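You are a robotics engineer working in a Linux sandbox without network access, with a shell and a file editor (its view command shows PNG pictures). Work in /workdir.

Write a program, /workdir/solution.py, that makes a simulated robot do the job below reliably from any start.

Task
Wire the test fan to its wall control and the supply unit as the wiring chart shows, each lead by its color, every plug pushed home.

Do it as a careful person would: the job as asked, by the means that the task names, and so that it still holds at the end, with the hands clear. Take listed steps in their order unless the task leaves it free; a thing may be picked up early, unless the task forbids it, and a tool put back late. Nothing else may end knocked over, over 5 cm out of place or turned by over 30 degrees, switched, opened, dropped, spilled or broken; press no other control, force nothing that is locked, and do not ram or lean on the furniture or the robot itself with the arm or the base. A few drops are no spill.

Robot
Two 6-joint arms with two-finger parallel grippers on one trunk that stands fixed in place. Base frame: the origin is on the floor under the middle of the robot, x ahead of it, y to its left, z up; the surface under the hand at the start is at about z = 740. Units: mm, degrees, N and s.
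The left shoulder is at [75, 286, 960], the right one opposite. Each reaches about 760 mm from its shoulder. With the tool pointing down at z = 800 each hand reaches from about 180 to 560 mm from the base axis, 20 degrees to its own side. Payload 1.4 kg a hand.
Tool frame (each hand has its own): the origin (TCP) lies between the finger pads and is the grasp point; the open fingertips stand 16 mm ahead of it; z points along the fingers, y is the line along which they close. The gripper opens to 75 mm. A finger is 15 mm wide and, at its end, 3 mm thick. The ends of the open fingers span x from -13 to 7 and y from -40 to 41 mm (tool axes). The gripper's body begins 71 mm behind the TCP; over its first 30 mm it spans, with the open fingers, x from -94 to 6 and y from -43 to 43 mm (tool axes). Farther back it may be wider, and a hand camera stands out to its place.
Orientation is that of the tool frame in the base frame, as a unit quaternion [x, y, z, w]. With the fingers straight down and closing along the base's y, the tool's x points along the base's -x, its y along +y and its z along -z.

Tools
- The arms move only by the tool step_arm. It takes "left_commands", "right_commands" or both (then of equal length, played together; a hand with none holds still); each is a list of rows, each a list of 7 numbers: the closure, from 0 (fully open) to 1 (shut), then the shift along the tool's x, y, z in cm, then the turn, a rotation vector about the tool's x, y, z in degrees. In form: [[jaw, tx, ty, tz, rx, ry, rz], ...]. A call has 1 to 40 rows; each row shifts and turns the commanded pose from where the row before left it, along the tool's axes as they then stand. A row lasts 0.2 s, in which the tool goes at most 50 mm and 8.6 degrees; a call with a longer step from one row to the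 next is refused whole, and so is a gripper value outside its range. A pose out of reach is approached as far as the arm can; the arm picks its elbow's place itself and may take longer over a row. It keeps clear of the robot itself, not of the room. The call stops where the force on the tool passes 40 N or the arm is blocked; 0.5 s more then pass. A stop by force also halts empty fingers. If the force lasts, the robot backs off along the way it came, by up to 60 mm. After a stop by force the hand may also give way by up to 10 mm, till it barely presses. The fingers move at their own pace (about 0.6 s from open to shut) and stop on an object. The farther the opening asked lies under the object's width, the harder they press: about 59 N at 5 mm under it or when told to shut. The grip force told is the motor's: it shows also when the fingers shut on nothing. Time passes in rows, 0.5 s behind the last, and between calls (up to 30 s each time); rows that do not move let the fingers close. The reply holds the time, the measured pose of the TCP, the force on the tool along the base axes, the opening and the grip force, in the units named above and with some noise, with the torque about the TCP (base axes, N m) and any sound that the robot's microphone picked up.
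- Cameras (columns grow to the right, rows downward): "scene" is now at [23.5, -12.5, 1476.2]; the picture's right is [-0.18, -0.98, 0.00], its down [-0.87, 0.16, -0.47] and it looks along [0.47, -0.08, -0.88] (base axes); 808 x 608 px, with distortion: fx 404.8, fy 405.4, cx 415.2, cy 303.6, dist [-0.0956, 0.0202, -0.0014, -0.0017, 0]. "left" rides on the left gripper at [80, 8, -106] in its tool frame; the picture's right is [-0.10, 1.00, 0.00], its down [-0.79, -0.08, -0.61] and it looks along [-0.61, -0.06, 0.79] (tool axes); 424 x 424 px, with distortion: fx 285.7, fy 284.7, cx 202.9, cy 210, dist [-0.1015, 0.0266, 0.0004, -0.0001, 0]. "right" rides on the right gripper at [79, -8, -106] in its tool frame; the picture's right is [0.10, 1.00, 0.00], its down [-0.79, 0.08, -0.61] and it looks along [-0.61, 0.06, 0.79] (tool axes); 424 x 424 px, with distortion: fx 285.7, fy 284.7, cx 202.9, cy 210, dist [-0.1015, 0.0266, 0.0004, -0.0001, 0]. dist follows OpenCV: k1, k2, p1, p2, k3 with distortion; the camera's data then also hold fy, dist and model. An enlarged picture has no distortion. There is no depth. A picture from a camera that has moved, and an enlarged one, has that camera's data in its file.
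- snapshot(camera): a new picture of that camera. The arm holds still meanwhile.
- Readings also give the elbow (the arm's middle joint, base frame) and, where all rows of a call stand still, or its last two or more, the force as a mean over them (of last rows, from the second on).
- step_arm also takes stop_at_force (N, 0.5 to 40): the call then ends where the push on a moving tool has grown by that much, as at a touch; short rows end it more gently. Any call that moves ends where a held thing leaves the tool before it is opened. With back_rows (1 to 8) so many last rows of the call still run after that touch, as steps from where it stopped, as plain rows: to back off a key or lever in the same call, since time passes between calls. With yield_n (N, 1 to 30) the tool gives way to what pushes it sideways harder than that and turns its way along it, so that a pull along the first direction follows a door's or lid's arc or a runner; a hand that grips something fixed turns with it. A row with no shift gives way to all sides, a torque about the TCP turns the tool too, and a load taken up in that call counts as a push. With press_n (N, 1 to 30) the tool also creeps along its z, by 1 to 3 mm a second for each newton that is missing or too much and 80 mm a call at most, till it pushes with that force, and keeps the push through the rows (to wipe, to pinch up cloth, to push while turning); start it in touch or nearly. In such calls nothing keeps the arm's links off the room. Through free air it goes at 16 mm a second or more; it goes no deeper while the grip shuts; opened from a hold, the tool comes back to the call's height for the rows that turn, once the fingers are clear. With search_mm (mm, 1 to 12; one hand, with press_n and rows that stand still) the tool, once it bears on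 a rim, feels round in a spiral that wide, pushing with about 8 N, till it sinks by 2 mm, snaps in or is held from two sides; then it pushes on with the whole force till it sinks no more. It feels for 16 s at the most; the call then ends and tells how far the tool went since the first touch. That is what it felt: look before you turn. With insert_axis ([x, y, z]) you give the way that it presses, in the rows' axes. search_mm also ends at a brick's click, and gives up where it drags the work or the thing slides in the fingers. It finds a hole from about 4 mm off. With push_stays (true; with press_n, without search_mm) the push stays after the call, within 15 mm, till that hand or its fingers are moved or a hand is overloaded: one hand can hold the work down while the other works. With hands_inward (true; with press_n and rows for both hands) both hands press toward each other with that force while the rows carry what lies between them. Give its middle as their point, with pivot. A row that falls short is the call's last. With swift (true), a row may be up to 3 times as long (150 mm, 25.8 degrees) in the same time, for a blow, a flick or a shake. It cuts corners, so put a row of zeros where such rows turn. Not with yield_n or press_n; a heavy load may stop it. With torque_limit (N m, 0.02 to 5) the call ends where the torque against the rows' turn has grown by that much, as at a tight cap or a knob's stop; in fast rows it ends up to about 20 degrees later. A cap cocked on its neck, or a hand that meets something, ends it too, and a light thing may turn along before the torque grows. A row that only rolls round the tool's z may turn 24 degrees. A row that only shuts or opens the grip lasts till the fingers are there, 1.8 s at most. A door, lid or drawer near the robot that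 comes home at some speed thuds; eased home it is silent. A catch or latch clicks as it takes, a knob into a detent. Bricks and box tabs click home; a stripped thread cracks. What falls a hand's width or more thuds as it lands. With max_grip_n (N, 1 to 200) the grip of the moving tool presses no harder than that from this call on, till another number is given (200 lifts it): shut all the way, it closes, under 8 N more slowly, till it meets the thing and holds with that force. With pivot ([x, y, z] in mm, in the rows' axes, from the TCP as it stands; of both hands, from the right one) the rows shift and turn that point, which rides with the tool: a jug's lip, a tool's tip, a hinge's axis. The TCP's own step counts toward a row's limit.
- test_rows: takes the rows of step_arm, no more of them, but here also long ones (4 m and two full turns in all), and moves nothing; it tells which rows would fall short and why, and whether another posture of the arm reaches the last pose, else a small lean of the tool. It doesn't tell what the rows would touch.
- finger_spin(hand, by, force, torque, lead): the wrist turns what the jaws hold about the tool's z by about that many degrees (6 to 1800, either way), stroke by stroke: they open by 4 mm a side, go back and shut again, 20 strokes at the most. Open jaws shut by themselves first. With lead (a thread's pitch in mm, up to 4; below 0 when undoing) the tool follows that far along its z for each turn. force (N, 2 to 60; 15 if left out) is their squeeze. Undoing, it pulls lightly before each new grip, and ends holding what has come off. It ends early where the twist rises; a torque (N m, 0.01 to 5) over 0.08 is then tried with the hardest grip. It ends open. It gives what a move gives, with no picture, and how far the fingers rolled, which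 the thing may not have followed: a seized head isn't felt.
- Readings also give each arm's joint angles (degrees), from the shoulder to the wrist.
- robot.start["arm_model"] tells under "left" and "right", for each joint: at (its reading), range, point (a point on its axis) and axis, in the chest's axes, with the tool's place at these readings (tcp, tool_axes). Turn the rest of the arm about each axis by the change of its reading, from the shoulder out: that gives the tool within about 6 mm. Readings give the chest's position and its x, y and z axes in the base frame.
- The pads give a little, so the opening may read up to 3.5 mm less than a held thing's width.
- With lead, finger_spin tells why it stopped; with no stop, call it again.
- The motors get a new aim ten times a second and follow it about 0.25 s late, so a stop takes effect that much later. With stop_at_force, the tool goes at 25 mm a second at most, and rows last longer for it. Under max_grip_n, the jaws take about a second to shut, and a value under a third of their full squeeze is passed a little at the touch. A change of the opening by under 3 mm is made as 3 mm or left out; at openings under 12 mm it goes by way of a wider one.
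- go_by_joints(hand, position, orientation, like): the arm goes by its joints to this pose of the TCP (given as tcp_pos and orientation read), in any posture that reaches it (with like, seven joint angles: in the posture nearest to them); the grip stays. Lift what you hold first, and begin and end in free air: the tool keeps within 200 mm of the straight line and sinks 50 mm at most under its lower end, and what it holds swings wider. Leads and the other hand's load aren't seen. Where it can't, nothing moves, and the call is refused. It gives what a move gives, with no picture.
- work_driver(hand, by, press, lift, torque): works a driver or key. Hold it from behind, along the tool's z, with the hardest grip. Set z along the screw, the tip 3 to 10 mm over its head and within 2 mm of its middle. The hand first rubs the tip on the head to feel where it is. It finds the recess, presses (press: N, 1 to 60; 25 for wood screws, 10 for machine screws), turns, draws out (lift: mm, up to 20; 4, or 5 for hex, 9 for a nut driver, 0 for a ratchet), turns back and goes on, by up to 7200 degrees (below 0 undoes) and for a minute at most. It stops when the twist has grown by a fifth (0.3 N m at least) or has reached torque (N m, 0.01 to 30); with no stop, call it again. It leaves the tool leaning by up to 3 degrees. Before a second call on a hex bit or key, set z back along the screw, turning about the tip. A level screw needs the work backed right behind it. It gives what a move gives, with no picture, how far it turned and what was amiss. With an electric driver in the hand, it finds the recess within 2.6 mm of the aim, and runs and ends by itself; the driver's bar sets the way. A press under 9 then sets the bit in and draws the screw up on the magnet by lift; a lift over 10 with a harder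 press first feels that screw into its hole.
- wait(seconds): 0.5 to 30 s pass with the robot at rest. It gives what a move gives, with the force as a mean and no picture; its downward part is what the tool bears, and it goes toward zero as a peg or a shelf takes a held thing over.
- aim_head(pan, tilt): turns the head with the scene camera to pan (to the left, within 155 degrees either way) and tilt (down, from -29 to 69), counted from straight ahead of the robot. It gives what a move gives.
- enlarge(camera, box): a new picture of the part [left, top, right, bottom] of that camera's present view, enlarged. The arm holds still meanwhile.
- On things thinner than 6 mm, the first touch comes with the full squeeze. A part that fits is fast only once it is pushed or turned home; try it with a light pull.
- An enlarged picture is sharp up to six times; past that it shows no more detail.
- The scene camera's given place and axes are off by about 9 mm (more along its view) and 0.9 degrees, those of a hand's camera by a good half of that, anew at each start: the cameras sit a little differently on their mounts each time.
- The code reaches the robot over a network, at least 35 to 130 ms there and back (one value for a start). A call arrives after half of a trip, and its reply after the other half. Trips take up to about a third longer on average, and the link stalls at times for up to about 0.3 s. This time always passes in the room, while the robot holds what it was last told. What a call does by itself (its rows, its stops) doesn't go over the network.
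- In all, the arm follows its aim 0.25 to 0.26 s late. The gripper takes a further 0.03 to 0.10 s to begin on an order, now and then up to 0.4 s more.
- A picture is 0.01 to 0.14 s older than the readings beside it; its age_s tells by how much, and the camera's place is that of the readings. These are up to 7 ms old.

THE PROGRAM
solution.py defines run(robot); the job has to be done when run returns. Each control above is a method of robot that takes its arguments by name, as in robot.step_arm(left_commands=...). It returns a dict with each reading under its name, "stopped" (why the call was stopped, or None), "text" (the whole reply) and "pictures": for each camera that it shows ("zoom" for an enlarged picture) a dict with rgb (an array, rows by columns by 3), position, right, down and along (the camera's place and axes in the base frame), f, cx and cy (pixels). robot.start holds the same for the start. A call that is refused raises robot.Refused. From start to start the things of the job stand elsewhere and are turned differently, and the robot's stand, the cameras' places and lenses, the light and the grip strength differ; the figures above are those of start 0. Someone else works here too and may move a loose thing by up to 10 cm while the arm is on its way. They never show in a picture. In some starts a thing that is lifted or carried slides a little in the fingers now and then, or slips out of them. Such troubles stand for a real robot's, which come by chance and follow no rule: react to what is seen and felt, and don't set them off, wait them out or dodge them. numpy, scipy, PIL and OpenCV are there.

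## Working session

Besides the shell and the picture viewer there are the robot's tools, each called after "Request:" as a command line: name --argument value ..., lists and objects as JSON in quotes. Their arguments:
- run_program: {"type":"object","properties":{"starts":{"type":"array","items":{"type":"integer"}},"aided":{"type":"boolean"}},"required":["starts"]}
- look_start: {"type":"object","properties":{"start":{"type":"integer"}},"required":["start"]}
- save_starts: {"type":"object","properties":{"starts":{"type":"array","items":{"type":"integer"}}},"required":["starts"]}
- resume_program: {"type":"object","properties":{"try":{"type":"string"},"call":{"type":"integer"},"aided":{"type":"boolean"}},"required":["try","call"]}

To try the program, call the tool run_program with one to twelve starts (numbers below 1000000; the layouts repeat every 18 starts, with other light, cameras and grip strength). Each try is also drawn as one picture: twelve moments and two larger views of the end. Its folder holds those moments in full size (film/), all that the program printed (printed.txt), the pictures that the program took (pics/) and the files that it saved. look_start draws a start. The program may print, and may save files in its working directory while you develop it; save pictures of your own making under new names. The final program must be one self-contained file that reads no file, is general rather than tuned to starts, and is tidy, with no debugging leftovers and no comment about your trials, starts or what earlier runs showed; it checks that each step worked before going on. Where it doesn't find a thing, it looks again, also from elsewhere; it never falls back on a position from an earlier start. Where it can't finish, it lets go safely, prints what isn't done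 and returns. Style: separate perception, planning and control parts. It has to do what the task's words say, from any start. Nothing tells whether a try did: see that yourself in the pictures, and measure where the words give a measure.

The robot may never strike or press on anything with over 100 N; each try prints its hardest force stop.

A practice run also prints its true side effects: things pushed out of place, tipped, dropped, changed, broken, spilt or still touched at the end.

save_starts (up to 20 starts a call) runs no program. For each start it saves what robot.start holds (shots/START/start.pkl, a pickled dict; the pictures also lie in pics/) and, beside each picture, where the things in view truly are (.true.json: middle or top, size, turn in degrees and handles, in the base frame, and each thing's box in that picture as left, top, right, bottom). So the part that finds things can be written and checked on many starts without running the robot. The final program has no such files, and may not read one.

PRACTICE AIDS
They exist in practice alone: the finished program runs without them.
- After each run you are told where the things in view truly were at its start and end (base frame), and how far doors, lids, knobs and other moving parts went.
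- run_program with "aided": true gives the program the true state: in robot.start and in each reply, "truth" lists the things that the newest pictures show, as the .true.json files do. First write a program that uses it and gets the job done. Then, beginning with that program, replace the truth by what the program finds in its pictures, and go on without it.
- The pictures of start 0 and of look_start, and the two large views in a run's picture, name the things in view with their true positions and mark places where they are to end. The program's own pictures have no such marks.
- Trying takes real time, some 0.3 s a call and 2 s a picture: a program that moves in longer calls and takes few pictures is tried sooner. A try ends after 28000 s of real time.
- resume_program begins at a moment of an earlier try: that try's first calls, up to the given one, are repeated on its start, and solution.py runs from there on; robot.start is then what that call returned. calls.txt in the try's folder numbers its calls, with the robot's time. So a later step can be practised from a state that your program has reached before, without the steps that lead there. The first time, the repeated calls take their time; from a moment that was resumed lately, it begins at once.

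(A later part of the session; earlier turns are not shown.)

Request:
run_program --starts '[73,76,74,77,62,63,65,66,67,71,60,70]' --aided true

```text
start 73: the program ran to its end; ended at 789 s after 803 calls; force stops 1, the hardest at 40 N; side effects: wi red lead a is still touched; picture: runs/019_start73/film.png
truly, at the start (base frame, mm): green test lead middle [292.0, -128.0, 742.0]; green lead plug middle [264.0, 202.0, 746.0], turned -173.0 degrees; green lead plug middle [320.0, -458.0, 746.0], turned -170.0 degrees; white test lead middle [338.0, -72.0, 742.0]; white lead plug middle [314.0, 218.0, 746.0], turned -24.0 degrees; white lead plug middle [365.0, -362.0, 746.0], turned -168.0 degrees; red test lead middle [361.0, 69.0, 743.0]; red lead plug middle [449.0, 284.0, 746.0], turned 175.0 degrees; red lead plug middle [194.0, -78.0, 717.0], turned 9.0 degrees; black test lead middle [366.0, -203.0, 746.0]; black lead plug middle [256.0, -35.0, 752.0], turned -175.0 degrees; black lead plug middle [480.0, -369.0, 746.0], turned 34.0 degrees; blue test lead middle [435.0, -24.0, 744.0]; blue lead plug middle [365.0, 163.0, 746.0], turned -159.0 degrees; blue lead plug middle [463.0, -221.0, 746.0], turned 1.0 degrees; wiring chart middle [672.0, -12.0, 873.0], turned -91.0 degrees
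truly, at the end (base frame, mm): green test lead middle [358.0, -51.0, 757.0]; green lead plug middle [483.0, 185.0, 785.0], turned 92.0 degrees; green lead plug middle [483.0, -285.0, 785.0], turned 89.0 degrees; white test lead middle [359.0, -32.0, 758.0]; white lead plug middle [483.0, 145.0, 785.0], turned -92.0 degrees; white lead plug middle [483.0, -205.0, 785.0], turned -90.0 degrees; black test lead middle [412.0, 105.0, 770.0]; black lead plug middle [483.0, 105.0, 785.0], turned 90.0 degrees; black lead plug middle [483.0, 15.0, 785.0], turned -91.0 degrees; blue test lead middle [380.0, -104.0, 765.0]; blue lead plug middle [483.0, -65.0, 785.0], turned -89.0 degrees; blue lead plug middle [483.0, -165.0, 785.0], turned 95.0 degrees

start 76: the program ran to its end; ended at 1343 s after 1424 calls; force stops 1, the hardest at 40 N; side effects: none; picture: runs/019_start76/film.png
truly, at the start (base frame, mm): green test lead middle [376.0, -298.0, 742.0]; green lead plug middle [623.0, -77.0, 746.0], turned -49.0 degrees; white test lead middle [457.0, -198.0, 744.0]; white lead plug middle [684.0, -18.0, 746.0], turned 127.0 degrees; white lead plug middle [218.0, -361.0, 746.0], turned -53.0 degrees; red test lead middle [358.0, -235.0, 745.0]; red lead plug middle [545.0, -87.0, 746.0], turned -61.0 degrees; red lead plug middle [206.0, -419.0, 746.0], turned 143.0 degrees; black test lead middle [360.0, -379.0, 743.0]; black lead plug middle [537.0, -288.0, 746.0], turned -67.0 degrees; black lead plug middle [201.0, -499.0, 746.0], turned 126.0 degrees; blue test lead middle [501.0, -285.0, 743.0]; blue lead plug middle [643.0, -145.0, 746.0], turned 143.0 degrees; blue lead plug middle [369.0, -434.0, 746.0], turned -147.0 degrees
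truly, at the end (base frame, mm): green test lead middle [396.0, -271.0, 753.0]; green lead plug middle [649.0, -175.0, 785.0], turned -140.0 degrees; green lead plug middle [317.0, -508.0, 785.0], turned -131.0 degrees; white test lead middle [417.0, -309.0, 778.0]; white lead plug middle [621.0, -204.0, 785.0], turned -138.0 degrees; white lead plug middle [373.0, -451.0, 785.0], turned -132.0 degrees; red test lead middle [332.0, -346.0, 760.0]; red lead plug middle [501.0, -324.0, 785.0], turned 41.0 degrees; red lead plug middle [345.0, -478.0, 785.0], turned 44.0 degrees; black test lead middle [475.0, -238.0, 773.0]; black lead plug middle [592.0, -232.0, 785.0], turned 46.0 degrees; black lead plug middle [529.0, -295.0, 785.0], turned -136.0 degrees; blue test lead middle [379.0, -307.0, 763.0]; blue lead plug middle [472.0, -352.0, 785.0], turned 47.0 degrees; blue lead plug middle [402.0, -423.0, 785.0], turned -133.0 degrees

start 74: the program ran to its end; ended at 823 s after 875 calls; force stops 3, the hardest at 40 N; side effects: none; picture: runs/019_start74/film.png
truly, at the start (base frame, mm): green test lead middle [284.0, -27.0, 742.0]; green lead plug middle [265.0, 303.0, 746.0], turned -175.0 degrees; green lead plug middle [302.0, -358.0, 746.0], turned -174.0 degrees; white test lead middle [345.0, -13.0, 742.0]; white lead plug middle [323.0, 277.0, 746.0], turned -160.0 degrees; white lead plug middle [368.0, -303.0, 746.0], turned -172.0 degrees; red test lead middle [427.0, 134.0, 743.0]; red lead plug middle [388.0, 371.0, 746.0], turned 4.0 degrees; red lead plug middle [467.0, -104.0, 746.0], turned -160.0 degrees; black test lead middle [383.0, -7.0, 743.0]; black lead plug middle [400.0, 194.0, 746.0], turned -10.0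 degrees; black lead plug middle [367.0, -207.0, 746.0], turned -10.0 degrees; blue test lead middle [479.0, 186.0, 743.0]; blue lead plug middle [478.0, 387.0, 746.0], turned -172.0 degrees; blue lead plug middle [478.0, -15.0, 746.0], turned -6.0 degrees; wiring chart middle [686.0, -16.0, 873.0], turned -86.0 degrees
truly, at the end (base frame, mm): green test lead middle [357.0, 46.0, 761.0]; green lead plug middle [483.0, 285.0, 785.0], turned 90.0 degrees; green lead plug middle [483.0, -185.0, 785.0], turned 89.0 degrees; white test lead middle [359.0, 62.0, 764.0]; white lead plug middle [483.0, 245.0, 785.0], turned -90.0 degrees; white lead plug middle [483.0, -105.0, 785.0], turned -90.0 degrees; red test lead middle [368.0, -27.0, 771.0]; red lead plug middle [483.0, 75.0, 785.0], turned -90.0 degrees; red lead plug middle [483.0, -145.0, 785.0], turned -90.0 degrees; black test lead middle [384.0, 180.0, 763.0]; black lead plug middle [483.0, 115.0, 785.0], turned -98.0 degrees; black lead plug middle [483.0, 205.0, 785.0], turned -89.0 degrees; blue test lead middle [380.0, -11.0, 765.0]; blue lead plug middle [483.0, 35.0, 785.0], turned -89.0 degrees; blue lead plug middle [483.0, -65.0, 785.0], turned -92.0 degrees

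start 77: the program ran to its end; ended at 836 s after 869 calls; force stops 3, the hardest at 40 N; side effects: wi white lead a on the floor; wi white lead b on the floor; picture: runs/019_start77/film.png
truly, at the start (base frame, mm): green test lead middle [413.0, 7.0, 742.0]; green lead plug middle [399.0, 335.0, 746.0], turned -179.0 degrees; green lead plug middle [438.0, -320.0, 746.0], turned -177.0 degrees; white test lead middle [367.0, 9.0, 742.0]; white lead plug middle [364.0, 300.0, 746.0], turned -160.0 degrees; white lead plug middle [372.0, -282.0, 746.0], turned -177.0 degrees; red test lead middle [422.0, 73.0, 746.0]; red lead plug middle [464.0, 311.0, 746.0], turned -7.0 degrees; red lead plug middle [393.0, -166.0, 746.0], turned 178.0 degrees; black test lead middle [473.0, -99.0, 743.0]; black lead plug middle [398.0, 87.0, 746.0], turned 78.0 degrees; black lead plug middle [530.0, -291.0, 746.0], turned 11.0 degrees; blue test lead middle [510.0, 118.0, 743.0]; blue lead plug middle [496.0, 319.0, 746.0], turned -168.0 degrees; blue lead plug middle [523.0, -82.0, 746.0], turned -2.0 degrees
truly, at the end (base frame, mm): green test lead middle [412.0, 3.0, 757.0]; green lead plug middle [533.0, 235.0, 785.0], turned 90.0 degrees; green lead plug middle [533.0, -235.0, 785.0], turned 89.0 degrees; white test lead middle [276.0, 297.0, 5.0]; red test lead middle [418.0, -81.0, 762.0]; red lead plug middle [533.0, 25.0, 785.0], turned -91.0 degrees; red lead plug middle [533.0, -195.0, 785.0], turned -90.0 degrees; black test lead middle [441.0, 136.0, 764.0]; black lead plug middle [533.0, 65.0, 785.0], turned -91.0 degrees; black lead plug middle [533.0, 155.0, 785.0], turned -89.0 degrees; blue test lead middle [428.0, -55.0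, 773.0]; blue lead plug middle [533.0, -15.0, 785.0], turned 90.0 degrees; blue lead plug middle [533.0, -115.0, 785.0], turned -93.0 degrees

start 62: the program ran to its end; ended at 789 s after 805 calls; force stops 0; side effects: none; picture: runs/019_start62/film.png
truly, at the start (base frame, mm): green test lead middle [273.0, 60.0, 742.0]; green lead plug middle [269.0, 391.0, 746.0], turned -178.0 degrees; green lead plug middle [276.0, -271.0, 746.0], turned -176.0 degrees; white test lead middle [401.0, -35.0, 743.0]; white lead plug middle [389.0, 253.0, 746.0], turned 180.0 degrees; white lead plug middle [416.0, -322.0, 746.0], turned 8.0 degrees; red test lead middle [329.0, 80.0, 743.0]; red lead plug middle [309.0, 320.0, 746.0], turned -2.0 degrees; red lead plug middle [350.0, -160.0, 746.0], turned -161.0 degrees; black test lead middle [371.0, -74.0, 743.0]; black lead plug middle [363.0, 127.0, 746.0], turned -4.0 degrees; black lead plug middle [379.0, -274.0, 746.0], turned -4.0 degrees; blue test lead middle [435.0, -52.0, 744.0]; blue lead plug middle [477.0, 141.0, 746.0], turned 158.0 degrees; blue lead plug middle [436.0, -251.0, 746.0], turned 3.0 degrees
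truly, at the end (base frame, mm): green test lead middle [359.0, 1.0, 759.0]; green lead plug middle [483.0, 235.0, 785.0], turned 91.0 degrees; green lead plug middle [483.0, -235.0, 785.0], turned 90.0 degrees; white test lead middle [366.0, 16.0, 756.0]; white lead plug middle [483.0, 195.0, 785.0], turned -92.0 degrees; white lead plug middle [483.0, -155.0, 785.0], turned -89.0 degrees; red test lead middle [372.0, -61.0, 762.0]; red lead plug middle [483.0, 25.0, 785.0], turned -92.0 degrees; red lead plug middle [483.0, -195.0, 785.0], turned -89.0 degrees; black test lead middle [392.0, 145.0, 767.0]; black lead plug middle [483.0, 65.0, 785.0], turned -102.0 degrees; black lead plug middle [483.0, 155.0, 785.0], turned 63.0 degrees; blue test lead middle [381.0, -66.0, 762.0]; blue lead plug middle [483.0, -15.0, 785.0], turned -93.0 degrees; blue lead plug middle [483.0, -115.0, 785.0], turned -89.0 degrees

start 63: the program ran to its end; ended at 976 s after 973 calls; force stops 1, the hardest at 40 N; side effects: none; picture: runs/019_start63/film.png
truly, at the start (base frame, mm): green test lead middle [371.0, -153.0, 743.0]; green lead plug middle [438.0, 160.0, 746.0], turned 7.0 degrees; green lead plug middle [330.0, -475.0, 746.0], turned -179.0 degrees; white test lead middle [389.0, -99.0, 742.0]; white lead plug middle [371.0, 190.0, 746.0], turned -163.0 degrees; white lead plug middle [409.0, -388.0, 746.0], turned -174.0 degrees; red test lead middle [511.0, 16.0, 743.0]; red lead plug middle [475.0, 254.0, 746.0], turned 6.0 degrees; red lead plug middle [536.0, -224.0, 746.0], turned -173.0 degrees; black test lead middle [494.0, -220.0, 743.0]; black lead plug middle [449.0, -24.0, 746.0], turned -163.0 degrees; black lead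 plug middle [539.0, -416.0, 746.0], turned 9.0 degrees; blue test lead middle [487.0, -154.0, 746.0]; blue lead plug middle [384.0, 8.0, 747.0], turned -139.0 degrees; blue lead plug middle [513.0, -347.0, 746.0], turned 6.0 degrees
truly, at the end (base frame, mm): green test lead middle [410.0, -106.0, 757.0]; green lead plug middle [533.0, 135.0, 785.0], turned 92.0 degrees; green lead plug middle [533.0, -335.0, 785.0], turned 89.0 degrees; white test lead middle [407.0, -84.0, 759.0]; white lead plug middle [533.0, 95.0, 785.0], turned 93.0 degrees; white lead plug middle [533.0, -255.0, 785.0], turned -89.0 degrees; red test lead middle [422.0, -161.0, 761.0]; red lead plug middle [533.0, -75.0, 785.0], turned 93.0 degrees; red lead plug middle [533.0, -295.0, 785.0], turned 90.0 degrees; black test lead middle [427.0, 6.0, 763.0]; black lead plug middle [533.0, 55.0, 785.0], turned 92.0 degrees; black lead plug middle [533.0, -35.0, 785.0], turned -89.0 degrees; blue test lead middle [438.0, -176.0, 759.0]; blue lead plug middle [533.0, -115.0, 785.0], turned -90.0 degrees; blue lead plug middle [533.0, -215.0, 785.0], turned 92.0 degrees

start 65: the program ran to its end; ended at 795 s after 851 calls; force stops 1, the hardest at 40 N; side effects: none; picture: runs/019_start65/film.png
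truly, at the start (base frame, mm): green test lead middle [425.0, 55.0, 743.0]; green lead plug middle [430.0, 382.0, 746.0], turned -3.0 degrees; green lead plug middle [415.0, -271.0, 746.0], turned 172.0 degrees; white test lead middle [362.0, 37.0, 742.0]; white lead plug middle [359.0, 328.0, 746.0], turned -158.0 degrees; white lead plug middle [366.0, -254.0, 746.0], turned -177.0 degrees; red test lead middle [424.0, 56.0, 743.0]; red lead plug middle [444.0, 293.0, 746.0], turned -6.0 degrees; red lead plug middle [399.0, -180.0, 746.0], turned 0.0 degrees; black test lead middle [486.0, -7.0, 745.0]; black lead plug middle [453.0, 191.0, 746.0], turned 10.0 degrees; black lead plug middle [518.0, -204.0, 746.0], turned -170.0 degrees; blue test lead middle [502.0, -1.0, 745.0]; blue lead plug middle [490.0, 198.0, 746.0], turned 13.0 degrees; blue lead plug middle [490.0, -200.0, 747.0], turned 165.0 degrees
truly, at the end (base frame, mm): green test lead middle [426.0, 56.0, 757.0]; green lead plug middle [533.0, 285.0, 785.0], turned 91.0 degrees; green lead plug middle [533.0, -185.0, 785.0], turned 90.0 degrees; white test lead middle [407.0, 69.0, 759.0]; white lead plug middle [533.0, 245.0, 785.0], turned 90.0 degrees; white lead plug middle [533.0, -105.0, 785.0], turned 90.0 degrees; red test lead middle [460.0, -21.0, 760.0]; red lead plug middle [533.0, 75.0, 785.0], turned 90.0 degrees; red lead plug middle [533.0, -145.0, 785.0], turned -90.0 degrees; black test lead middle [462.0, 107.0, 768.0]; black lead plug middle [533.0, 205.0, 785.0], turned 90.0 degrees; black lead plug middle [533.0, 115.0, 785.0], turned -90.0 degrees; blue test lead middle [429.0, -12.0, 761.0]; blue lead plug middle [533.0, 35.0, 785.0], turned -91.0 degrees; blue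 lead plug middle [533.0, -65.0, 785.0], turned -90.0 degrees

start 66: the program ran to its end; ended at 1105 s after 1062 calls; force stops 1, the hardest at 40 N; side effects: none; picture: runs/019_start66/film.png
truly, at the start (base frame, mm): green test lead middle [278.0, -57.0, 742.0]; green lead plug middle [284.0, 274.0, 746.0], turned -179.0 degrees; green lead plug middle [273.0, -388.0, 746.0], turned -178.0 degrees; white test lead middle [312.0, 56.0, 742.0]; white lead plug middle [331.0, 347.0, 746.0], turned -165.0 degrees; white lead plug middle [293.0, -234.0, 746.0], turned 179.0 degrees; red test lead middle [381.0, 101.0, 743.0]; red lead plug middle [411.0, 340.0, 746.0], turned -11.0 degrees; red lead plug middle [352.0, -138.0, 746.0], turned 179.0 degrees; black test lead middle [472.0, 54.0, 743.0]; black lead plug middle [478.0, 254.0, 746.0], turned -7.0 degrees; black lead plug middle [466.0, -147.0, 746.0], turned -7.0 degrees; blue test lead middle [428.0, -27.0, 743.0]; blue lead plug middle [412.0, 174.0, 746.0], turned -168.0 degrees; blue lead plug middle [443.0, -227.0, 746.0], turned -1.0 degrees; wiring chart middle [692.0, -16.0, 873.0], turned -80.0 degrees
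truly, at the end (base frame, mm): green test lead middle [358.0, 1.0, 758.0]; green lead plug middle [483.0, 235.0, 785.0], turned -90.0 degrees; green lead plug middle [483.0, -235.0, 785.0], turned 88.0 degrees; white test lead middle [360.0, 13.0, 760.0]; white lead plug middle [483.0, 195.0, 785.0], turned -90.0 degrees; white lead plug middle [483.0, -155.0, 785.0], turned -89.0 degrees; red test lead middle [367.0, -76.0, 761.0]; red lead plug middle [483.0, 25.0, 785.0], turned -92.0 degrees; red lead plug middle [483.0, -195.0, 785.0], turned 92.0 degrees; black test lead middle [395.0, 146.0, 764.0]; black lead plug middle [483.0, 65.0, 785.0], turned -99.0 degrees; black lead plug middle [483.0, 155.0, 785.0], turned 89.0 degrees; blue test lead middle [377.0, -70.0, 765.0]; blue lead plug middle [483.0, -15.0, 785.0], turned 92.0 degrees; blue lead plug middle [483.0, -115.0, 785.0], turned 87.0 degrees

start 67: the program ran to its end; ended at 774 s after 820 calls; force stops 0; side effects: none; picture: runs/019_start67/film.png
truly, at the start (base frame, mm): green test lead middle [258.0, 56.0, 742.0]; green lead plug middle [258.0, 387.0, 746.0], turned -179.0 degrees; green lead plug middle [258.0, -275.0, 746.0], turned -168.0 degrees; white test lead middle [332.0, 98.0, 744.0]; white lead plug middle [332.0, 380.0, 746.0], turned -8.0 degrees; white lead plug middle [468.0, -111.0, 747.0], turned -119.0 degrees; red test lead middle [372.0, 197.0, 743.0]; red lead plug middle [395.0, 437.0, 746.0], turned -6.0 degrees; red lead plug middle [355.0, -43.0, 746.0], turned 180.0 degrees; black test lead middle [369.0, -17.0, 743.0]; black lead plug middle [388.0, 184.0, 746.0], turned -14.0 degrees; black lead plug middle [348.0, -217.0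, 746.0], turned -23.0 degrees; blue test lead middle [451.0, 61.0, 743.0]; blue lead plug middle [463.0, 262.0, 746.0], turned 178.0 degrees; blue lead plug middle [440.0, -139.0, 746.0], turned -2.0 degrees; wiring chart middle [699.0, 112.0, 873.0], turned -100.0 degrees
truly, at the end (base frame, mm): green test lead middle [359.0, 51.0, 759.0]; green lead plug middle [483.0, 285.0, 785.0], turned 90.0 degrees; green lead plug middle [483.0, -185.0, 785.0], turned 90.0 degrees; white test lead middle [370.0, 77.0, 765.0]; white lead plug middle [483.0, 245.0, 785.0], turned 90.0 degrees; white lead plug middle [483.0, -105.0, 785.0], turned -91.0 degrees; red test lead middle [373.0, -13.0, 764.0]; red lead plug middle [483.0, 75.0, 785.0], turned -90.0 degrees; red lead plug middle [483.0, -145.0, 785.0], turned -90.0 degrees; black test lead middle [393.0, 119.0, 769.0]; black lead plug middle [483.0, 205.0, 785.0], turned 91.0 degrees; black lead plug middle [483.0, 115.0, 785.0], turned 90.0 degrees; blue test lead middle [378.0, -12.0, 761.0]; blue lead plug middle [483.0, 35.0, 785.0], turned 91.0 degrees; blue lead plug middle [483.0, -65.0, 785.0], turned 87.0 degrees

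start 71: the program ran to its end; ended at 633 s after 701 calls; force stops 3, the hardest at 40 N; side effects: none; picture: runs/019_start71/film.png
truly, at the start (base frame, mm): green test lead middle [368.0, -71.0, 742.0]; green lead plug middle [333.0, 257.0, 746.0], turned -171.0 degrees; green lead plug middle [404.0, -399.0, 746.0], turned 3.0 degrees; white test lead middle [385.0, -54.0, 743.0]; white lead plug middle [380.0, 235.0, 746.0], turned -1.0 degrees; white lead plug middle [376.0, -342.0, 746.0], turned 177.0 degrees; red test lead middle [416.0, 29.0, 743.0]; red lead plug middle [424.0, 270.0, 746.0], turned -8.0 degrees; red lead plug middle [410.0, -212.0, 746.0], turned -167.0 degrees; black test lead middle [491.0, -150.0, 743.0]; black lead plug middle [531.0, 46.0, 746.0], turned -7.0 degrees; black lead plug middle [454.0, -345.0, 746.0], turned -5.0 degrees; blue test lead middle [475.0, -92.0, 743.0]; blue lead plug middle [453.0, 108.0, 746.0], turned -174.0 degrees; blue lead plug middle [498.0, -291.0, 746.0], turned 4.0 degrees
truly, at the end (base frame, mm): green test lead middle [411.0, -94.0, 755.0]; green lead plug middle [533.0, 135.0, 785.0], turned -91.0 degrees; green lead plug middle [533.0, -334.0, 785.0], turned 88.0 degrees; white test lead middle [409.0, -85.0, 761.0]; white lead plug middle [533.0, 95.0, 785.0], turned -91.0 degrees; white lead plug middle [533.0, -255.0, 785.0], turned -89.0 degrees; red test lead middle [417.0, -180.0, 760.0]; red lead plug middle [533.0, -75.0, 785.0], turned 91.0 degrees; red lead plug middle [533.0, -295.0, 785.0], turned 88.0 degrees; black test lead middle [429.0, 0.0, 763.0]; black lead plug middle [533.0, 55.0, 785.0], turned 93.0 degrees; black lead plug middle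 [533.0, -35.0, 785.0], turned -89.0 degrees; blue test lead middle [427.0, -163.0, 769.0]; blue lead plug middle [533.0, -115.0, 785.0], turned 90.0 degrees; blue lead plug middle [533.0, -215.0, 785.0], turned 90.0 degrees

start 60: the program ran to its end; ended at 1172 s after 1222 calls; force stops 0; side effects: none; picture: runs/019_start60/film.png
truly, at the start (base frame, mm): green test lead middle [328.0, -42.0, 742.0]; green lead plug middle [283.0, 286.0, 746.0], turned -170.0 degrees; green lead plug middle [372.0, -370.0, 746.0], turned -169.0 degrees; white test lead middle [420.0, 36.0, 743.0]; white lead plug middle [389.0, 321.0, 746.0], turned 1.0 degrees; white lead plug middle [476.0, -247.0, 746.0], turned -179.0 degrees; red test lead middle [382.0, 18.0, 744.0]; red lead plug middle [354.0, 250.0, 746.0], turned -1.0 degrees; red lead plug middle [484.0, -193.0, 747.0], turned -174.0 degrees; black test lead middle [449.0, -26.0, 743.0]; black lead plug middle [479.0, 171.0, 746.0], turned -3.0 degrees; black lead plug middle [415.0, -221.0, 746.0], turned -7.0 degrees; blue test lead middle [433.0, 183.0, 745.0]; blue lead plug middle [471.0, 379.0, 746.0], turned 174.0 degrees; blue lead plug middle [352.0, 1.0, 746.0], turned -26.0 degrees; wiring chart middle [686.0, 5.0, 873.0], turned -86.0 degrees
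truly, at the end (base frame, mm): green test lead middle [359.0, 46.0, 759.0]; green lead plug middle [483.0, 285.0, 785.0], turned 91.0 degrees; green lead plug middle [483.0, -185.0, 785.0], turned 89.0 degrees; white test lead middle [389.0, 45.0, 759.0]; white lead plug middle [483.0, 245.0, 785.0], turned 91.0 degrees; white lead plug middle [483.0, -105.0, 785.0], turned -88.0 degrees; red test lead middle [391.0, -42.0, 759.0]; red lead plug middle [483.0, 75.0, 785.0], turned -87.0 degrees; red lead plug middle [483.0, -145.0, 785.0], turned 90.0 degrees; black test lead middle [405.0, 128.0, 767.0]; black lead plug middle [483.0, 205.0, 785.0], turned 90.0 degrees; black lead plug middle [483.0, 115.0, 785.0], turned 89.0 degrees; blue test lead middle [388.0, -1.0, 768.0]; blue lead plug middle [483.0, 35.0, 785.0], turned 91.0 degrees; blue lead plug middle [483.0, -65.0, 785.0], turned 91.0 degrees

start 70: the program ran to its end; ended at 966 s after 1020 calls; force stops 2, the hardest at 40 N; side effects: none; picture: runs/019_start70/film.png
truly, at the start (base frame, mm): green test lead middle [355.0, 8.0, 742.0]; green lead plug middle [310.0, 336.0, 746.0], turned -170.0 degrees; green lead plug middle [400.0, -320.0, 746.0], turned -169.0 degrees; white test lead middle [396.0, -45.0, 742.0]; white lead plug middle [355.0, 243.0, 746.0], turned -151.0 degrees; white lead plug middle [438.0, -333.0, 746.0], turned -169.0 degrees; red test lead middle [446.0, -21.0, 743.0]; red lead plug middle [400.0, 215.0, 746.0], turned 6.0 degrees; red lead plug middle [493.0, -258.0, 746.0], turned -158.0 degrees; black test lead middle [494.0, -88.0, 743.0]; black lead plug middle [433.0, 104.0, 746.0], turned 10.0 degrees; black lead plug middle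 [555.0, -279.0, 746.0], turned 15.0 degrees; blue test lead middle [499.0, 161.0, 743.0]; blue lead plug middle [480.0, 360.0, 746.0], turned -156.0 degrees; blue lead plug middle [574.0, -17.0, 749.0], turned -66.0 degrees
truly, at the end (base frame, mm): green test lead middle [409.0, 41.0, 760.0]; green lead plug middle [533.0, 285.0, 785.0], turned 90.0 degrees; green lead plug middle [533.0, -185.0, 785.0], turned 89.0 degrees; white test lead middle [409.0, 69.0, 760.0]; white lead plug middle [533.0, 245.0, 785.0], turned 94.0 degrees; white lead plug middle [533.0, -105.0, 785.0], turned -89.0 degrees; red test lead middle [420.0, -37.0, 761.0]; red lead plug middle [533.0, 75.0, 785.0], turned -92.0 degrees; red lead plug middle [533.0, -145.0, 785.0], turned -89.0 degrees; black test lead middle [428.0, 161.0, 763.0]; black lead plug middle [533.0, 205.0, 785.0], turned -91.0 degrees; black lead plug middle [533.0, 115.0, 785.0], turned -84.0 degrees; blue test lead middle [486.0, -66.0, 777.0]; blue lead plug middle [533.0, 35.0, 785.0], turned 91.0 degrees; blue lead plug middle [533.0, -65.0, 785.0], turned -90.0 degrees
```

```bash
cd /workdir; python3 sm.py 019 | cut -c1-1900; df -h . | tail -1
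```

```text
## 019_start60 | 0/31 ~l-blue | 1/64 l5 20N 22N ok | 2/136 ~r-blue | 3/170 l6 18N 22N ok | 4/229 l3 15N 20N ok | 5/297 ~l-black | 6/331 ~l-black | 7/363 [white:505p?]~l-black | 8/393 l2 22N ok | 9/464 ~l-red | 10/497 ~l-red | 11/528 l8 20N 22N ok | 12/603 r4 <fingers don't get down beside the red plug> | 13/647 r4 <fingers don't get down beside the red plug> | 14/693 ~l-red | 15/723 r4 24N ok | 16/787 ~r-white | 17/824 l7 15N 20N ok | 18/888 l1 <left arm was blocked> <left arm was blocked> 22N ok | 19/1061 r9 18N 22N ok | 20/1130 ~l-green | 21/1162 l0 15N 20N ok <All ten plugs are home>
## 019_start62 | 0/29 ~l-blue | 1/60 r6 20N 22N ok | 2/130 r5 15N 20N ok | 3/189 r3 15N 20N ok | 4/251 r2 20N 22N ok | 5/322 ~r-red | 6/354 l8 22N ok | 7/426 r4 12N 17N ok | 8/481 ~l-white <UNSEEN> | 9/496 r7 20N 22N ok | 10/570 r1 <right out of reach> | 11/583 ~l-white | 12/614 l1 12N 17N ok | 13/671 l0 18N 22N ok | 14/730 l9 26N ok <All ten plugs are home>
## 019_start63 | 0/31 ~r-blue | 1/62 r6 24N ok | 2/137 r5 <fingers don't get down beside the blue plug> | 3/174 r5 <fingers don't get down beside the blue plug> | 4/213 ~l-blue | 5/243 l5 18N <left force on the tool passed its limit at 40 N (the reading> ok | 6/309 ~r-black | 7/340 r3 15N 20N ok | 8/407 r2 15N 20N ok | 9/471 ~l-red | 10/503 ~r-red | 11/533 l4 18N 22N ok | 12/596 r8 <fingers don't get down beside the red plug> | 13/639 ~r-red | 14/671 r8 15N 20N ok | 15/731 r1 26N ok | 16/806 r7 18N 22N ok | 17/864 r9 18N 22N ok | 18/920 r0 12N 17N ok <All ten plugs are home>
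## 019_start65 | 0/31 ~r-blue | 1/62 r6 15N 20N ok | 2/119 r5 18N 22N ok | 3/177 r3 18N 22N ok | 4/238 r2 18N 22N ok | 5/318 ~l-red | 6/351 l4 18N 22N ok | 7/413 ~r-red | 8/443 r8 15N 20N ok | 9/507 l1 20N 22N ok | 10/573 l7 <left force on the tool passed its limit at 40 N (the reading> NOT 0.8 | 11/641 [{7: 5.0}]Hr7 22N ok | 12/674 ~r-green | 13/707 r9 <right arm was blocked> ok | 14/789 l0 22N ok <All ten plugs are home>
## 019_start66 | 0/31 r5 18N 22N ok | 1/96 r6 12N 17N ok | 2/157 ~r-black | 3/189 ~r-black | 4/220 r3 20N 22N ok | 5/285 r2 20N 22N ok | 6/360 ~l-red | 7/393 l4 18N 22N ok | 8/455 l8 <fingers don't get down beside the red plug> | 9/498 ~r-red | 10/529 r8 <fingers don't get down beside the red plug> | 11/566 r8 <fingers don't get down beside the red plug> | 12/604 l8 <fingers don't get down beside the red plug> | 13/643 r7 <right force on the tool passed its limit at 40 N (the readin> NOT 4.8 | 14/734 [{7: 4.0}]Hl7 12N 17N ok | 15/763 r1 15N 20N ok | 16/826 ~r-red | 17/857 r0 12N 17N ok | 18/913 ~r-green | 19/945 r9 20N 22N ok | 20/1008 r8 15N 20N ok <All ten plugs are home>
## 019_start67 | 0/31 l6 20N 22N ok | 1/91 ~l-blue | 2/124 r5 12N 17N ok | 3/186 l3 20N 22N ok | 4/249 r2 22N ok | 5/321 l4 22N ok | 6/386 l8 22N ok | 7/462 l1 18N 22N ok | 8/521 ~l-white <UNSEEN> | 9/536 ~l-white | 10/568 l7 15N 20N ok | 11/627 ~l-green | 12/660 l0 12N 17N ok | 13/711 ~r-green | 14/744 l9 22N ok <All ten plugs are home>
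## 019_start70 | 0/31 ~l-blue | 1/61 l5 24N ok | 2/133 l6 22N ok | 3/227 ~r-black | 4/260 ~l-black | 5/289 r2 12N 17N ok | 6/348 l3 <fingers don't get down beside the black plug> | 7/389 l3 <fingers don't get down beside the black plug> | 8/433 ~r-black | 9/465 ~l-red | 10/496 r8 22N ok | 11/558 r4 18N <right force on the tool passed its limit at 40 N (the readin> ok | 12/620 r3 18N <right force on the tool passed its limit at 40 N (the readin> ok | 13/698 ~r-white <UNSEEN> | 14/713 r1 15N 20N ok | 15/790 r7 18N 22N ok | 16/858 r9 18N 22N ok | 17/930 ~l-green | 18/962 l0 18N 22N ok <All ten plugs are home>
## 019_start71 | 0/31 r5 20N 22N ok | 1/89 r6 22N ok | 2/154 ~r-black | 3/188 r3 15N 20N ok | 4/256 r2 15N 20N ok | 5/319 l4 18N <left force on the tool passed its limit at 40 N (the reading> ok | 6/390 r8 18N 22N ok | 7/450 r1 18N <right force on the tool passed its limit at 40 N (the readin> ok | 8/516 r7 18N 22N ok | 9/578 r0 20N <right force on the tool passed its limit at 40 N (the readin> ok | 10/638 r9 15N 20N ok <All ten plugs are home>
## 019_start73 | 0/31 [red:406p?]~l-black | 1/62 [red:398p?]~r-red | 2/94 ~l-blue | 3/127 l6 15N 20N ok | 4/185 r5 20N 22N ok | 5/265 [red:417p?]~r-red | 6/296 r3 15N 20N ok | 7/364 [no-red]~l-black | 8/396 [no-red]l2 18N 22N ok | 9/457 [no-red]r1 18N 22N ok | 10/514 [no-red]r7 <right force on the tool passed its limit at 40 N (the readin> NOT 8.6 | 11/600 [no-red{7: 7.5}]Hl7 18N 22N ok | 12/632 [no-red]r9 15N 20N ok | 13/687 [no-red]~l-green | 14/718 [no-red]r0 18N 22N ok <Giving up: no way shows to get at the remaining plugs>
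## 019_start74 | 0/31 ~l-blue | 1/63 l6 12N 17N ok | 2/124 l5 18N <left force on the tool passed its limit at 40 N (the reading> ok | 3/204 r3 12N 17N ok | 4/283 l2 20N 22N ok | 5/350 ~l-red | 6/382 l8 20N <left force on the tool passed its limit at 40 N (the reading> ok | 7/454 r4 20N 22N ok | 8/546 r7 24N ok | 9/620 ~l-white | 10/652 r1 18N <right force on the tool passed its limit at 40 N (the readin> ok | 11/720 r9 18N 22N ok | 12/787 ~l-green | 13/818 l0 15N 20N ok <All ten plugs are home>
## 019_start76 | 0/22 [green:546p?]~r-blue | 1/54 [green:542p?]r5 18N 22N ok | 2/114 [green:542p?]r6 18N 22N ok | 3/179 [green:541p?]r3 18N 22N ok | 4/243 [green:544p?]~r-black | 5/277 [green:541p?]r2 <plug doesn't snap in> NOT 3.8 | 6/373 [green:540p?{2: 1.5}]Hr2 15N 20N ok | 7/403 [green:541p?]r4 18N 22N ok | 8/462 [green:541p?]~r-red | 9/494 [red:356S? green:540p?]~r-red | 10/525 [red:366S? green:533p?]~r-red | 11/557 [red:386S?]~r-red | 12/588 [green:576p?]r8 <right arm was blocked (hand on something outside)> NOT 3.0 | 13/678 ~r-red | 14/710 ~r-white | 15/741 r1 <fingers didn't close on the white plug alone> | 16/773 r7 <right force on the tool passed its limit at 40 N (the readin> | 17/797 r1 <fingers didn't close on the white plug alone> | 18/843 r7 18N 22N ok | 19/904 [red:396S?]~r-white | 20/937 [red:396S?]~r-red | 21/969 r0 18N 22N ok | 22/1034 r9 20N 22N ok | 23/1102 r1 18N 22N ok | 24/1167 ~r-red | 25/1199 ~r-red <fingers missed the red lead> | 26/1221 ~r-red | 27/1253 r8 <fingers don't get down beside the red plug> | 28/1293 r8 <pin isn't in the hole> 22N ok <All ten plugs are home>
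## 019_start77 | 0/31 ~r-blue | 1/64 l5 18N 22N ok | 2/127 l6 <fingers don't get down beside the blue plug> | 3/164 l6 22N ok | 4/227 ~r-black | 5/259 r3 18N 22N ok | 6/332 r2 18N <right force on the tool passed its limit at 40 N (the readin> ok | 7/400 l4 18N <left force on the tool passed its limit at 40 N (the reading> ok | 8/468 l8 20N <left force on the tool passed its limit at 40 N (the reading> ok | 9/540 [white:91p?]~l-white <UNSEEN> | 10/555 [white:304p?]l7 <no plug shows between the fingers> | 11/574 [no-white]~r-green | 12/608 [no-white]r9 22N ok | 13/671 [no-white]l0 <fingers don't get down beside the green plug> | 14/717 [no-white]l0 <UNSEEN> | 15/728 [no-white]l0 <no plug shows between the fingers> | 16/748 [no-white]~l-green | 17/782 [no-white]l0 12N 17N ok <Giving up: no way shows to get at the remaining plugs>
/dev/vda        252G  8.9G   73G  11% /
```

```bash
cd /workdir && LEADS=1 python3 sv.py 0.6 019_73:1,2,5,6,7,8; grep -n "^==" runs/019_start73/printed.txt | head -9; cat sv.py
```

```text
9:== 31 t50 Relay left black at [-251. -210.] op 24 lean [ 0. -8.] by [55. 83.] yaw -25
17:== 62 t92 Relay right red at [-148. -153.] op 17 lean [0. 0.] by [108.  -1.] yaw 100
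26:== 94 t136 Relay left blue at [ -57. -131.] op 17 lean [0. 0.] by [-74.  80.] yaw -25
35:== 127 t178 PlugIn left blue ->6 roll -10 from [ -42. -308.] -50
66:== 185 t233 PlugIn right blue ->5 roll -30 from [-96.  -3.] 107
110:== 265 t297 Relay right red at [-149. -263.] op 17 lean [0. 0.] by [ 51. -45.] yaw 50
119:== 296 t334 PlugIn right black ->3 roll 0 from [ -25. -497.] -24
160:== 364 t391 Relay left black at [-236. -165.] op 17 lean [0. 0.] by [102.   2.] yaw -25
169:== 396 t427 PlugIn left black ->2 roll 40 from [ -98. -219.] -57
# python3 sv.py scale run:i,j,k run:i ...: surveys with the previous action and previous lead drawn
exec(open('/workdir/dev2.py').read())
ims=[]
for a in sys.argv[2:]:
    d,ks=a.split(':'); S=pickle.load(open('/workdir/runs/%s/surveys.pkl'%d.replace('_','_start'),'rb'))
    for k in (range(len(S)) if ks=='' else map(int,ks.split(','))):
        k%=len(S); s=S[k]; v=View(dict(s['cam'],rgb=cv2.imdecode(s['jpg'],1))); im=v.rgb.copy()
        if os.environ.get('LEADS'): draw_leads(v,[Lead(*l) for l in s['leads']],im)
        if k and S[k-1].get('action'):
            n,A=S[k-1]['action']
            for l in S[k-1]['leads']:
                if l[0]==A['colour']: dots(im,v.project(Lead(*l).marks[::2]),(255,255,0),2)
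            if n=='Relay':
                for p,c in((A['taken'],(255,255,0)),(A['laid'],(255,0,255))): dots(im,v.project(p[:3,3]),c,12); dots(im,v.project(p[:3,3]),c,11)
        cv2.putText(im,'%s:%d n%d'%(d,k,s['n']),(10,40),0,1.3,(255,255,255),3); ims.append(im)
montage(ims,'/workdir/pics/m.png',min(2,len(ims)),float(sys.argv[1]))
```

View /workdir/pics/m.png

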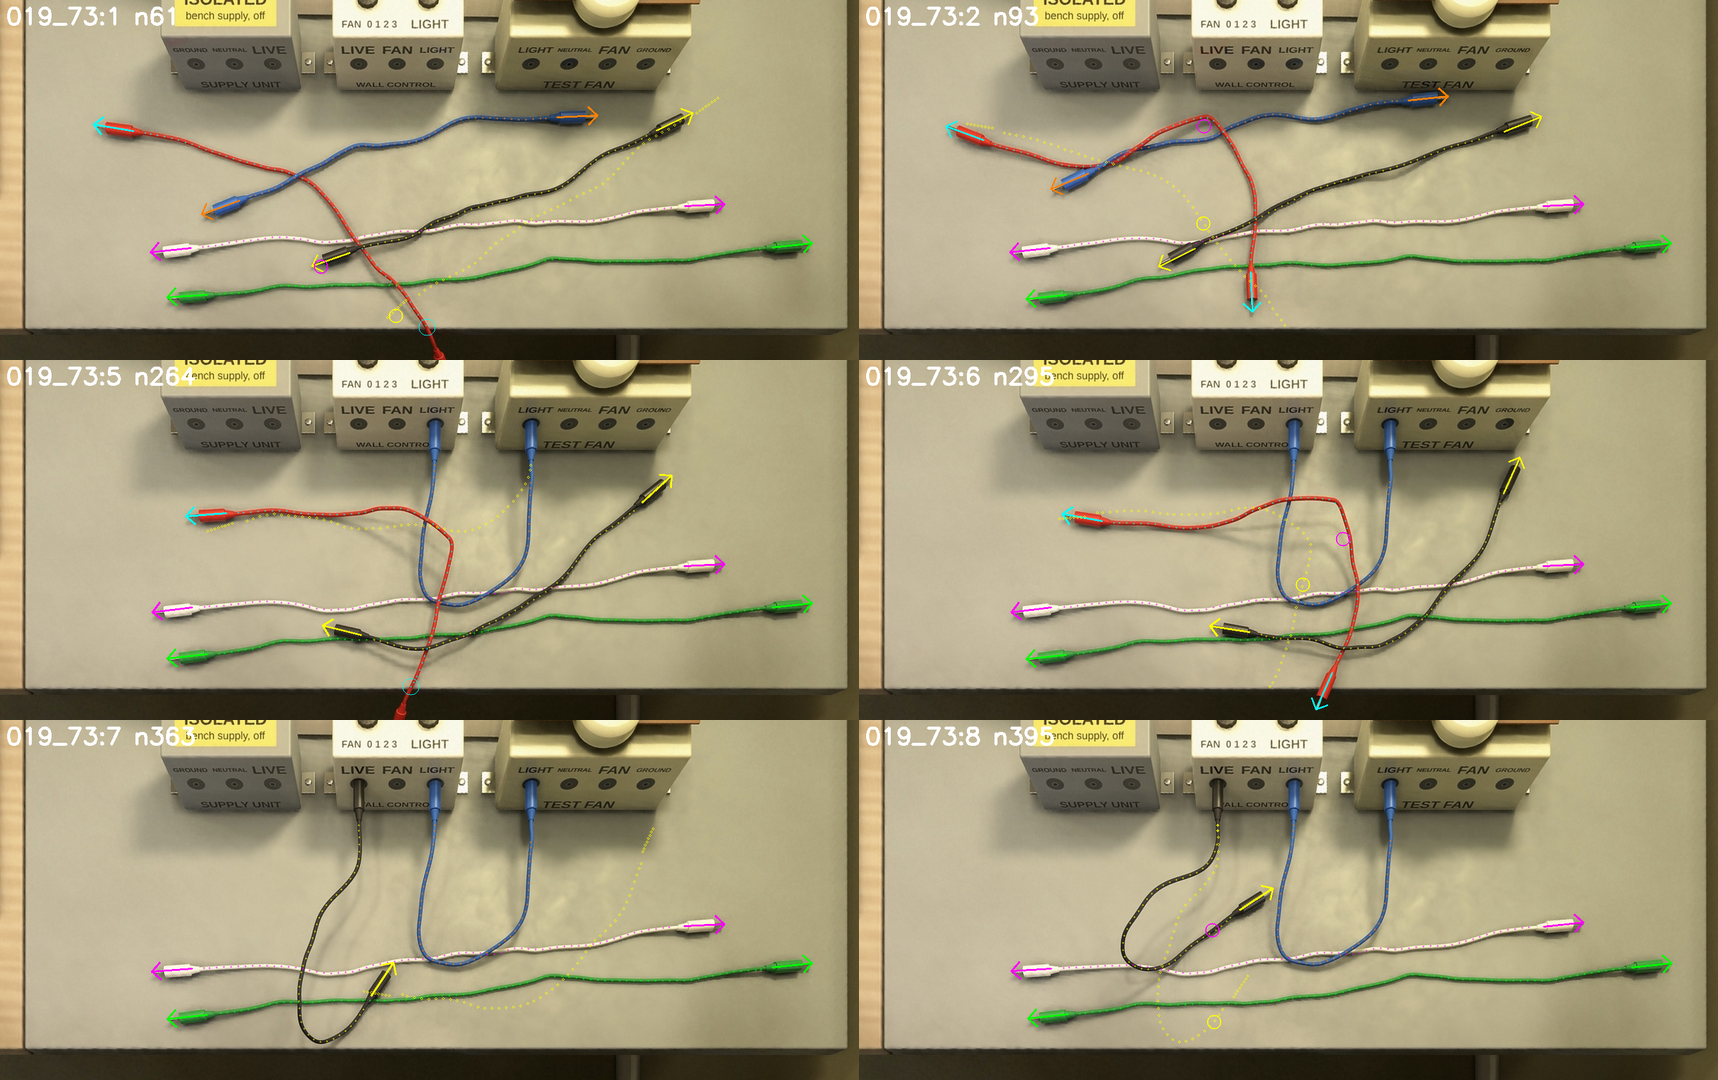

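```bash
cd /workdir; cat exp/t_tr.py; python3 exp/t_tr.py 019_73 296 366 red | awk 'NR%2==0' | cut -c1-150; sed -n 119,160p runs/019_start73/printed.txt | cut -c1-90
```

```text
# python3 exp/t_tr.py 016_8 420 434 red: true plug places per call
exec(open('/workdir/dev2.py').read())
d='/workdir/runs/'+sys.argv[1].replace('_','_start'); L=pickle.load(open(d+'/log.pkl','rb')); S=pickle.load(open(d+'/surveys.pkl','rb')); base=S[0]['base']
for i in range(int(sys.argv[2]),int(sys.argv[3])):
    n,k,r,_=L[i]
    if r is None: print(i,n,'refused'); continue
    T=[moved(base,t['centre']).round(1) for t in r.get('truth',[]) if t['name'].endswith('plug') and sys.argv[4] in t['name']]
    h='left' if 'left_commands' in k else 'right'
    print(i,n,k.get('camera',''),r.get('clock'),r.get('heard') or '',r.get('stopped') or '',(r.get(h+'_tcp_pos'),r.get(h+'_contact_force'),r.get(h+'_width'),len(k[h+'_commands'])) if n=='step_arm' else '',*T)
297 step_arm  346.1   ([443.6, -301.3, 820.4], [-6.9, -0.8, 1.3], 23.9, 1) [-66.6 -17.8   6. ] [-249.6 -284.     6. ]
299 step_arm  347.3   ([446.4, -300.4, 790.9], [0.3, -1.1, 3.7], 23.9, 2) [-66.6 -17.8   6. ] [-249.6 -284.     6. ]
301 step_arm  348.5   ([446.0, -300.6, 774.3], [-0.2, 1.8, 4.0], 23.9, 2) [-66.6 -17.8   6. ] [-249.6 -284.     6. ]
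303 step_arm  350.4   ([444.5, -300.8, 765.8], [-2.4, 0.0, 4.0], 23.9, 3) [-66.6 -17.8   6. ] [-249.6 -284.     6. ]
305 step_arm  351.9   ([444.6, -300.9, 764.9], [-5.1, 1.9, 11.3], 23.9, 1) [-66.6 -17.8   6. ] [-249.6 -284.     6. ]
307 step_arm  353.5   ([444.4, -301.8, 765.0], [-4.6, 0.5, 7.9], 10.9, 2) [-66.6 -17.8   6. ] [-250.6 -284.     6. ]
309 step_arm  359.1   ([419.5, 24.2, 848.1], [-4.3, -7.5, -0.4], 10.9, 17) [-115.   -72.4    6. ] [-305.9 -258.6 -274. ]
311 enlarge right None    [-212.  -155.5   15. ] [-277.2 -141.3 -430. ]
313 enlarge right None    [-358.8 -174.2 -589. ] [-311.4 -123.7 -688. ]
315 step_arm  362.9   ([436.0, 25.7, 808.0], [-1.6, -1.6, -0.1], 10.9, 1) [-349.9 -172.1 -586. ] [-310.4 -125.7 -687. ]
317 step_arm  363.8   ([438.7, 25.5, 807.1], [-2.4, -1.3, 0.8], 10.9, 1) [-349.9 -172.1 -587. ] [-310.4 -125.7 -687. ]
319 step_arm  364.6   ([442.3, 25.8, 805.6], [-2.4, -2.4, 1.2], 10.9, 1) [-349.9 -172.1 -587. ] [-310.4 -125.7 -687. ]
321 step_arm  365.5   ([444.8, 25.9, 805.8], [-3.4, -2.0, 0.2], 10.9, 1) [-349.9 -172.1 -587. ] [-310.4 -125.7 -687. ]
323 step_arm  366.3   ([446.1, 24.6, 804.9], [-1.9, -1.5, 0.9], 10.9, 1) [-349.9 -172.1 -587. ] [-310.4 -125.7 -687. ]
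325 step_arm  367.1   ([448.6, 25.2, 805.3], [-2.0, -1.5, 0.6], 10.9, 1) [-349.9 -172.1 -587. ] [-310.4 -125.7 -687. ]
327 step_arm  368.0   ([449.7, 25.1, 805.5], [-4.0, -2.8, 1.3], 10.9, 1) [-350.9 -172.1 -587. ] [-310.4 -125.7 -687. ]
329 step_arm  368.8   ([450.4, 25.1, 805.9], [1.2, 1.7, -0.6], 10.9, 1) [-349.9 -172.1 -587. ] [-310.4 -125.7 -687. ]
331 step_arm  369.7   ([451.1, 24.8, 805.0], [-5.3, -3.5, 3.0], 10.9, 1) [-349.9 -172.1 -587. ] [-310.4 -125.7 -687. ]
333 step_arm  370.7   ([452.0, 24.9, 805.6], [-2.7, 0.2, 2.2], 10.9, 2) [-349.9 -172.1 -587. ] [-310.4 -125.7 -687. ]
335 step_arm  371.8   ([452.1, 24.8, 805.1], [-5.4, -0.7, 2.4], 10.9, 2) [-350.9 -172.1 -587. ] [-310.4 -125.7 -687. ]
337 step_arm  372.8   ([452.0, 24.9, 804.8], [-4.8, -0.9, 2.2], 10.9, 2) [-350.9 -172.1 -587. ] [-310.4 -125.7 -687. ]
339 step_arm  373.9   ([452.1, 25.0, 804.6], [-5.3, -0.1, 1.7], 10.9, 2) [-350.9 -172.1 -587. ] [-310.4 -125.7 -687. ]
341 step_arm  374.9   ([452.0, 25.0, 804.3], [-6.0, -0.4, 4.0], 10.9, 2) [-350.9 -172.1 -587. ] [-310.4 -125.7 -687. ]
343 step_arm  376.0   ([451.7, 25.2, 803.7], [-5.8, -2.4, 5.7], 10.9, 2) [-350.9 -172.1 -587. ] [-310.4 -125.7 -687. ]
345 step_arm  377.4   ([457.4, 23.7, 806.3], [-4.9, 1.0, -0.4], 10.9, 4) [-349.9 -172.1 -587. ] [-310.4 -125.7 -687. ]
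347 step_arm  378.5   ([460.0, 22.3, 806.8], [-16.1, -3.2, 0.1], 10.9, 2) [-350.9 -172.1 -587. ] [-310.4 -125.7 -687. ]
349 step_arm  379.5 snap  ([465.3, 21.5, 807.4], [-19.1, -3.4, -1.0], 10.9, 2) [-350.9 -172.1 -587. ] [-310.4 -125.7 -687. ]
351 step_arm  382.1   ([462.9, 23.4, 807.1], [-1.8, 6.5, -0.7], 10.9, 5) [-350.9 -172.1 -587. ] [-310.4 -125.7 -687. ]
353 step_arm  384.2   ([461.0, 25.4, 805.6], [-0.2, 2.0, -0.4], 18.9, 2) [-350.9 -172.1 -587. ] [-310.4 -125.7 -687. ]
355 step_arm  386.9   ([410.1, 24.3, 859.8], [3.8, 2.6, -1.4], 18.9, 4) [-350.9 -172.1 -587. ] [-310.4 -125.7 -687. ]
357 enlarge scene None    [-350.9 -172.1 -587. ] [-310.4 -125.7 -687. ]
359 enlarge scene None    [-350.9 -172.1 -587. ] [-310.4 -125.7 -687. ]
361 enlarge scene None    [-350.9 -172.1 -587. ] [-310.4 -125.7 -687. ]
363 test_rows  None    [-350.9 -172.1 -587. ] [-310.4 -125.7 -687. ]
365 step_arm  403.3   ([260.3, 8.3, 812.2], [-2.3, 2.9, -0.5], 15.8, 1) [-350.9 -172.1 -587. ] [-310.4 -125.7 -687. ]
== 296 t334 PlugIn right black ->3 roll 0 from [ -25. -497.] -24
   299 sight (array([ 0.1, -0.9,  0. ]), array([ 0.,  0., -1.]))
   301 sight (array([-0.8,  0.5,  0. ]), array([0., 0., 3.]))
   306 touch z -0.3 lag -7.7
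   307 in hand [ 0.3 -0.  -0.5] [-0.   1.2 -3.1]
   width 10.9
   308 learn 4 [0.8 3.  0.2] [0. 0. 0.]
   311 learn 0.5 [ 0.8 -1.2 -0.6] [-0.2 -0.6 -0.1]
   312 in hand [-2.1  0.5  0.1] [ 0.   1.8 -1.3]
   314 in hand [-2.5 -0.   0.2] [-0.   2.2  0.1]
    315 d -18.1 [-0.6 -2.7] rear [-2.3  1.5] lag 3
    317 d -12.8 [0.7 1. ] rear [-0.7  3.9] lag 1
    319 d -10.2 [0.3 0.5] rear [-1.   2.9] lag 2
    321 d -6.7 [ 0.7 -0.5] rear [-0.4  1.2] lag 2
    323 d -4.2 [ 0.7 -0. ] rear [-0.3  1.3] lag 1
    325 d -2.9 [-0.7 -0.5] rear [-1.6  0.5] lag 2
    327 d -0.6 [0.2 0.3] rear [-0.7  0.9] lag 2
    329 d 0.4 [0.  0.4] rear [-1.   0.9] lag 3
    331 d 1.0 [-0.   0.5] rear [-1.1  1.1] lag 5
    333 d 1.6 [-0.   0.6] rear [-1.2  1.1] lag 6
     F [ 4.5  0.  -0.6] 
    335 d 1.9 [0.1 0.7] rear [-0.2  0.5] lag 21
     F [ 4.5 -0.2 -1.2] 
    337 d 2.1 [0.  0.7] rear [-0.   0.4] lag 19
     F [ 4.5 -0.  -1.8] 
    339 d 2.1 [-0.   0.7] rear [-0.   0.4] lag 17
     F [ 4.5  0.  -2.4] 
    341 d 2.3 [0.  0.7] rear [-0.   0.3] lag 14
     F [ 4.5 -0.1 -3. ] 
    343 d 2.3 [-0.   0.6] rear [-0.1  0.3] lag 11
     F [ 4.5  0.1 -3.6] 
    345 d 2.3 [0.  0.6] rear [0.  0.2] lag 8
     F [9. 0. 0.] 
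    347 d 5.9 [-0.1  1.3] rear [ 0.2 -0. ] lag 46
     F [12.  0.  0.] 
    349 d 7.0 [-0.2  1.6] rear [0.1 0.2] lag 64
     F [15.  0.  0.] SNAP
     F [20.  0.  0.] SNAP
   LEFT 3 snapped
   gaps - - - -1.5 - -1.0 -1.5 - - -
-- 363 survey green:606pp blue:326SS white:525pp black:314Sp {}
== 364 t391 Relay left black at [-236. -165.] op 17 lean [0. 0.] by [102.   2.] yaw -25
```

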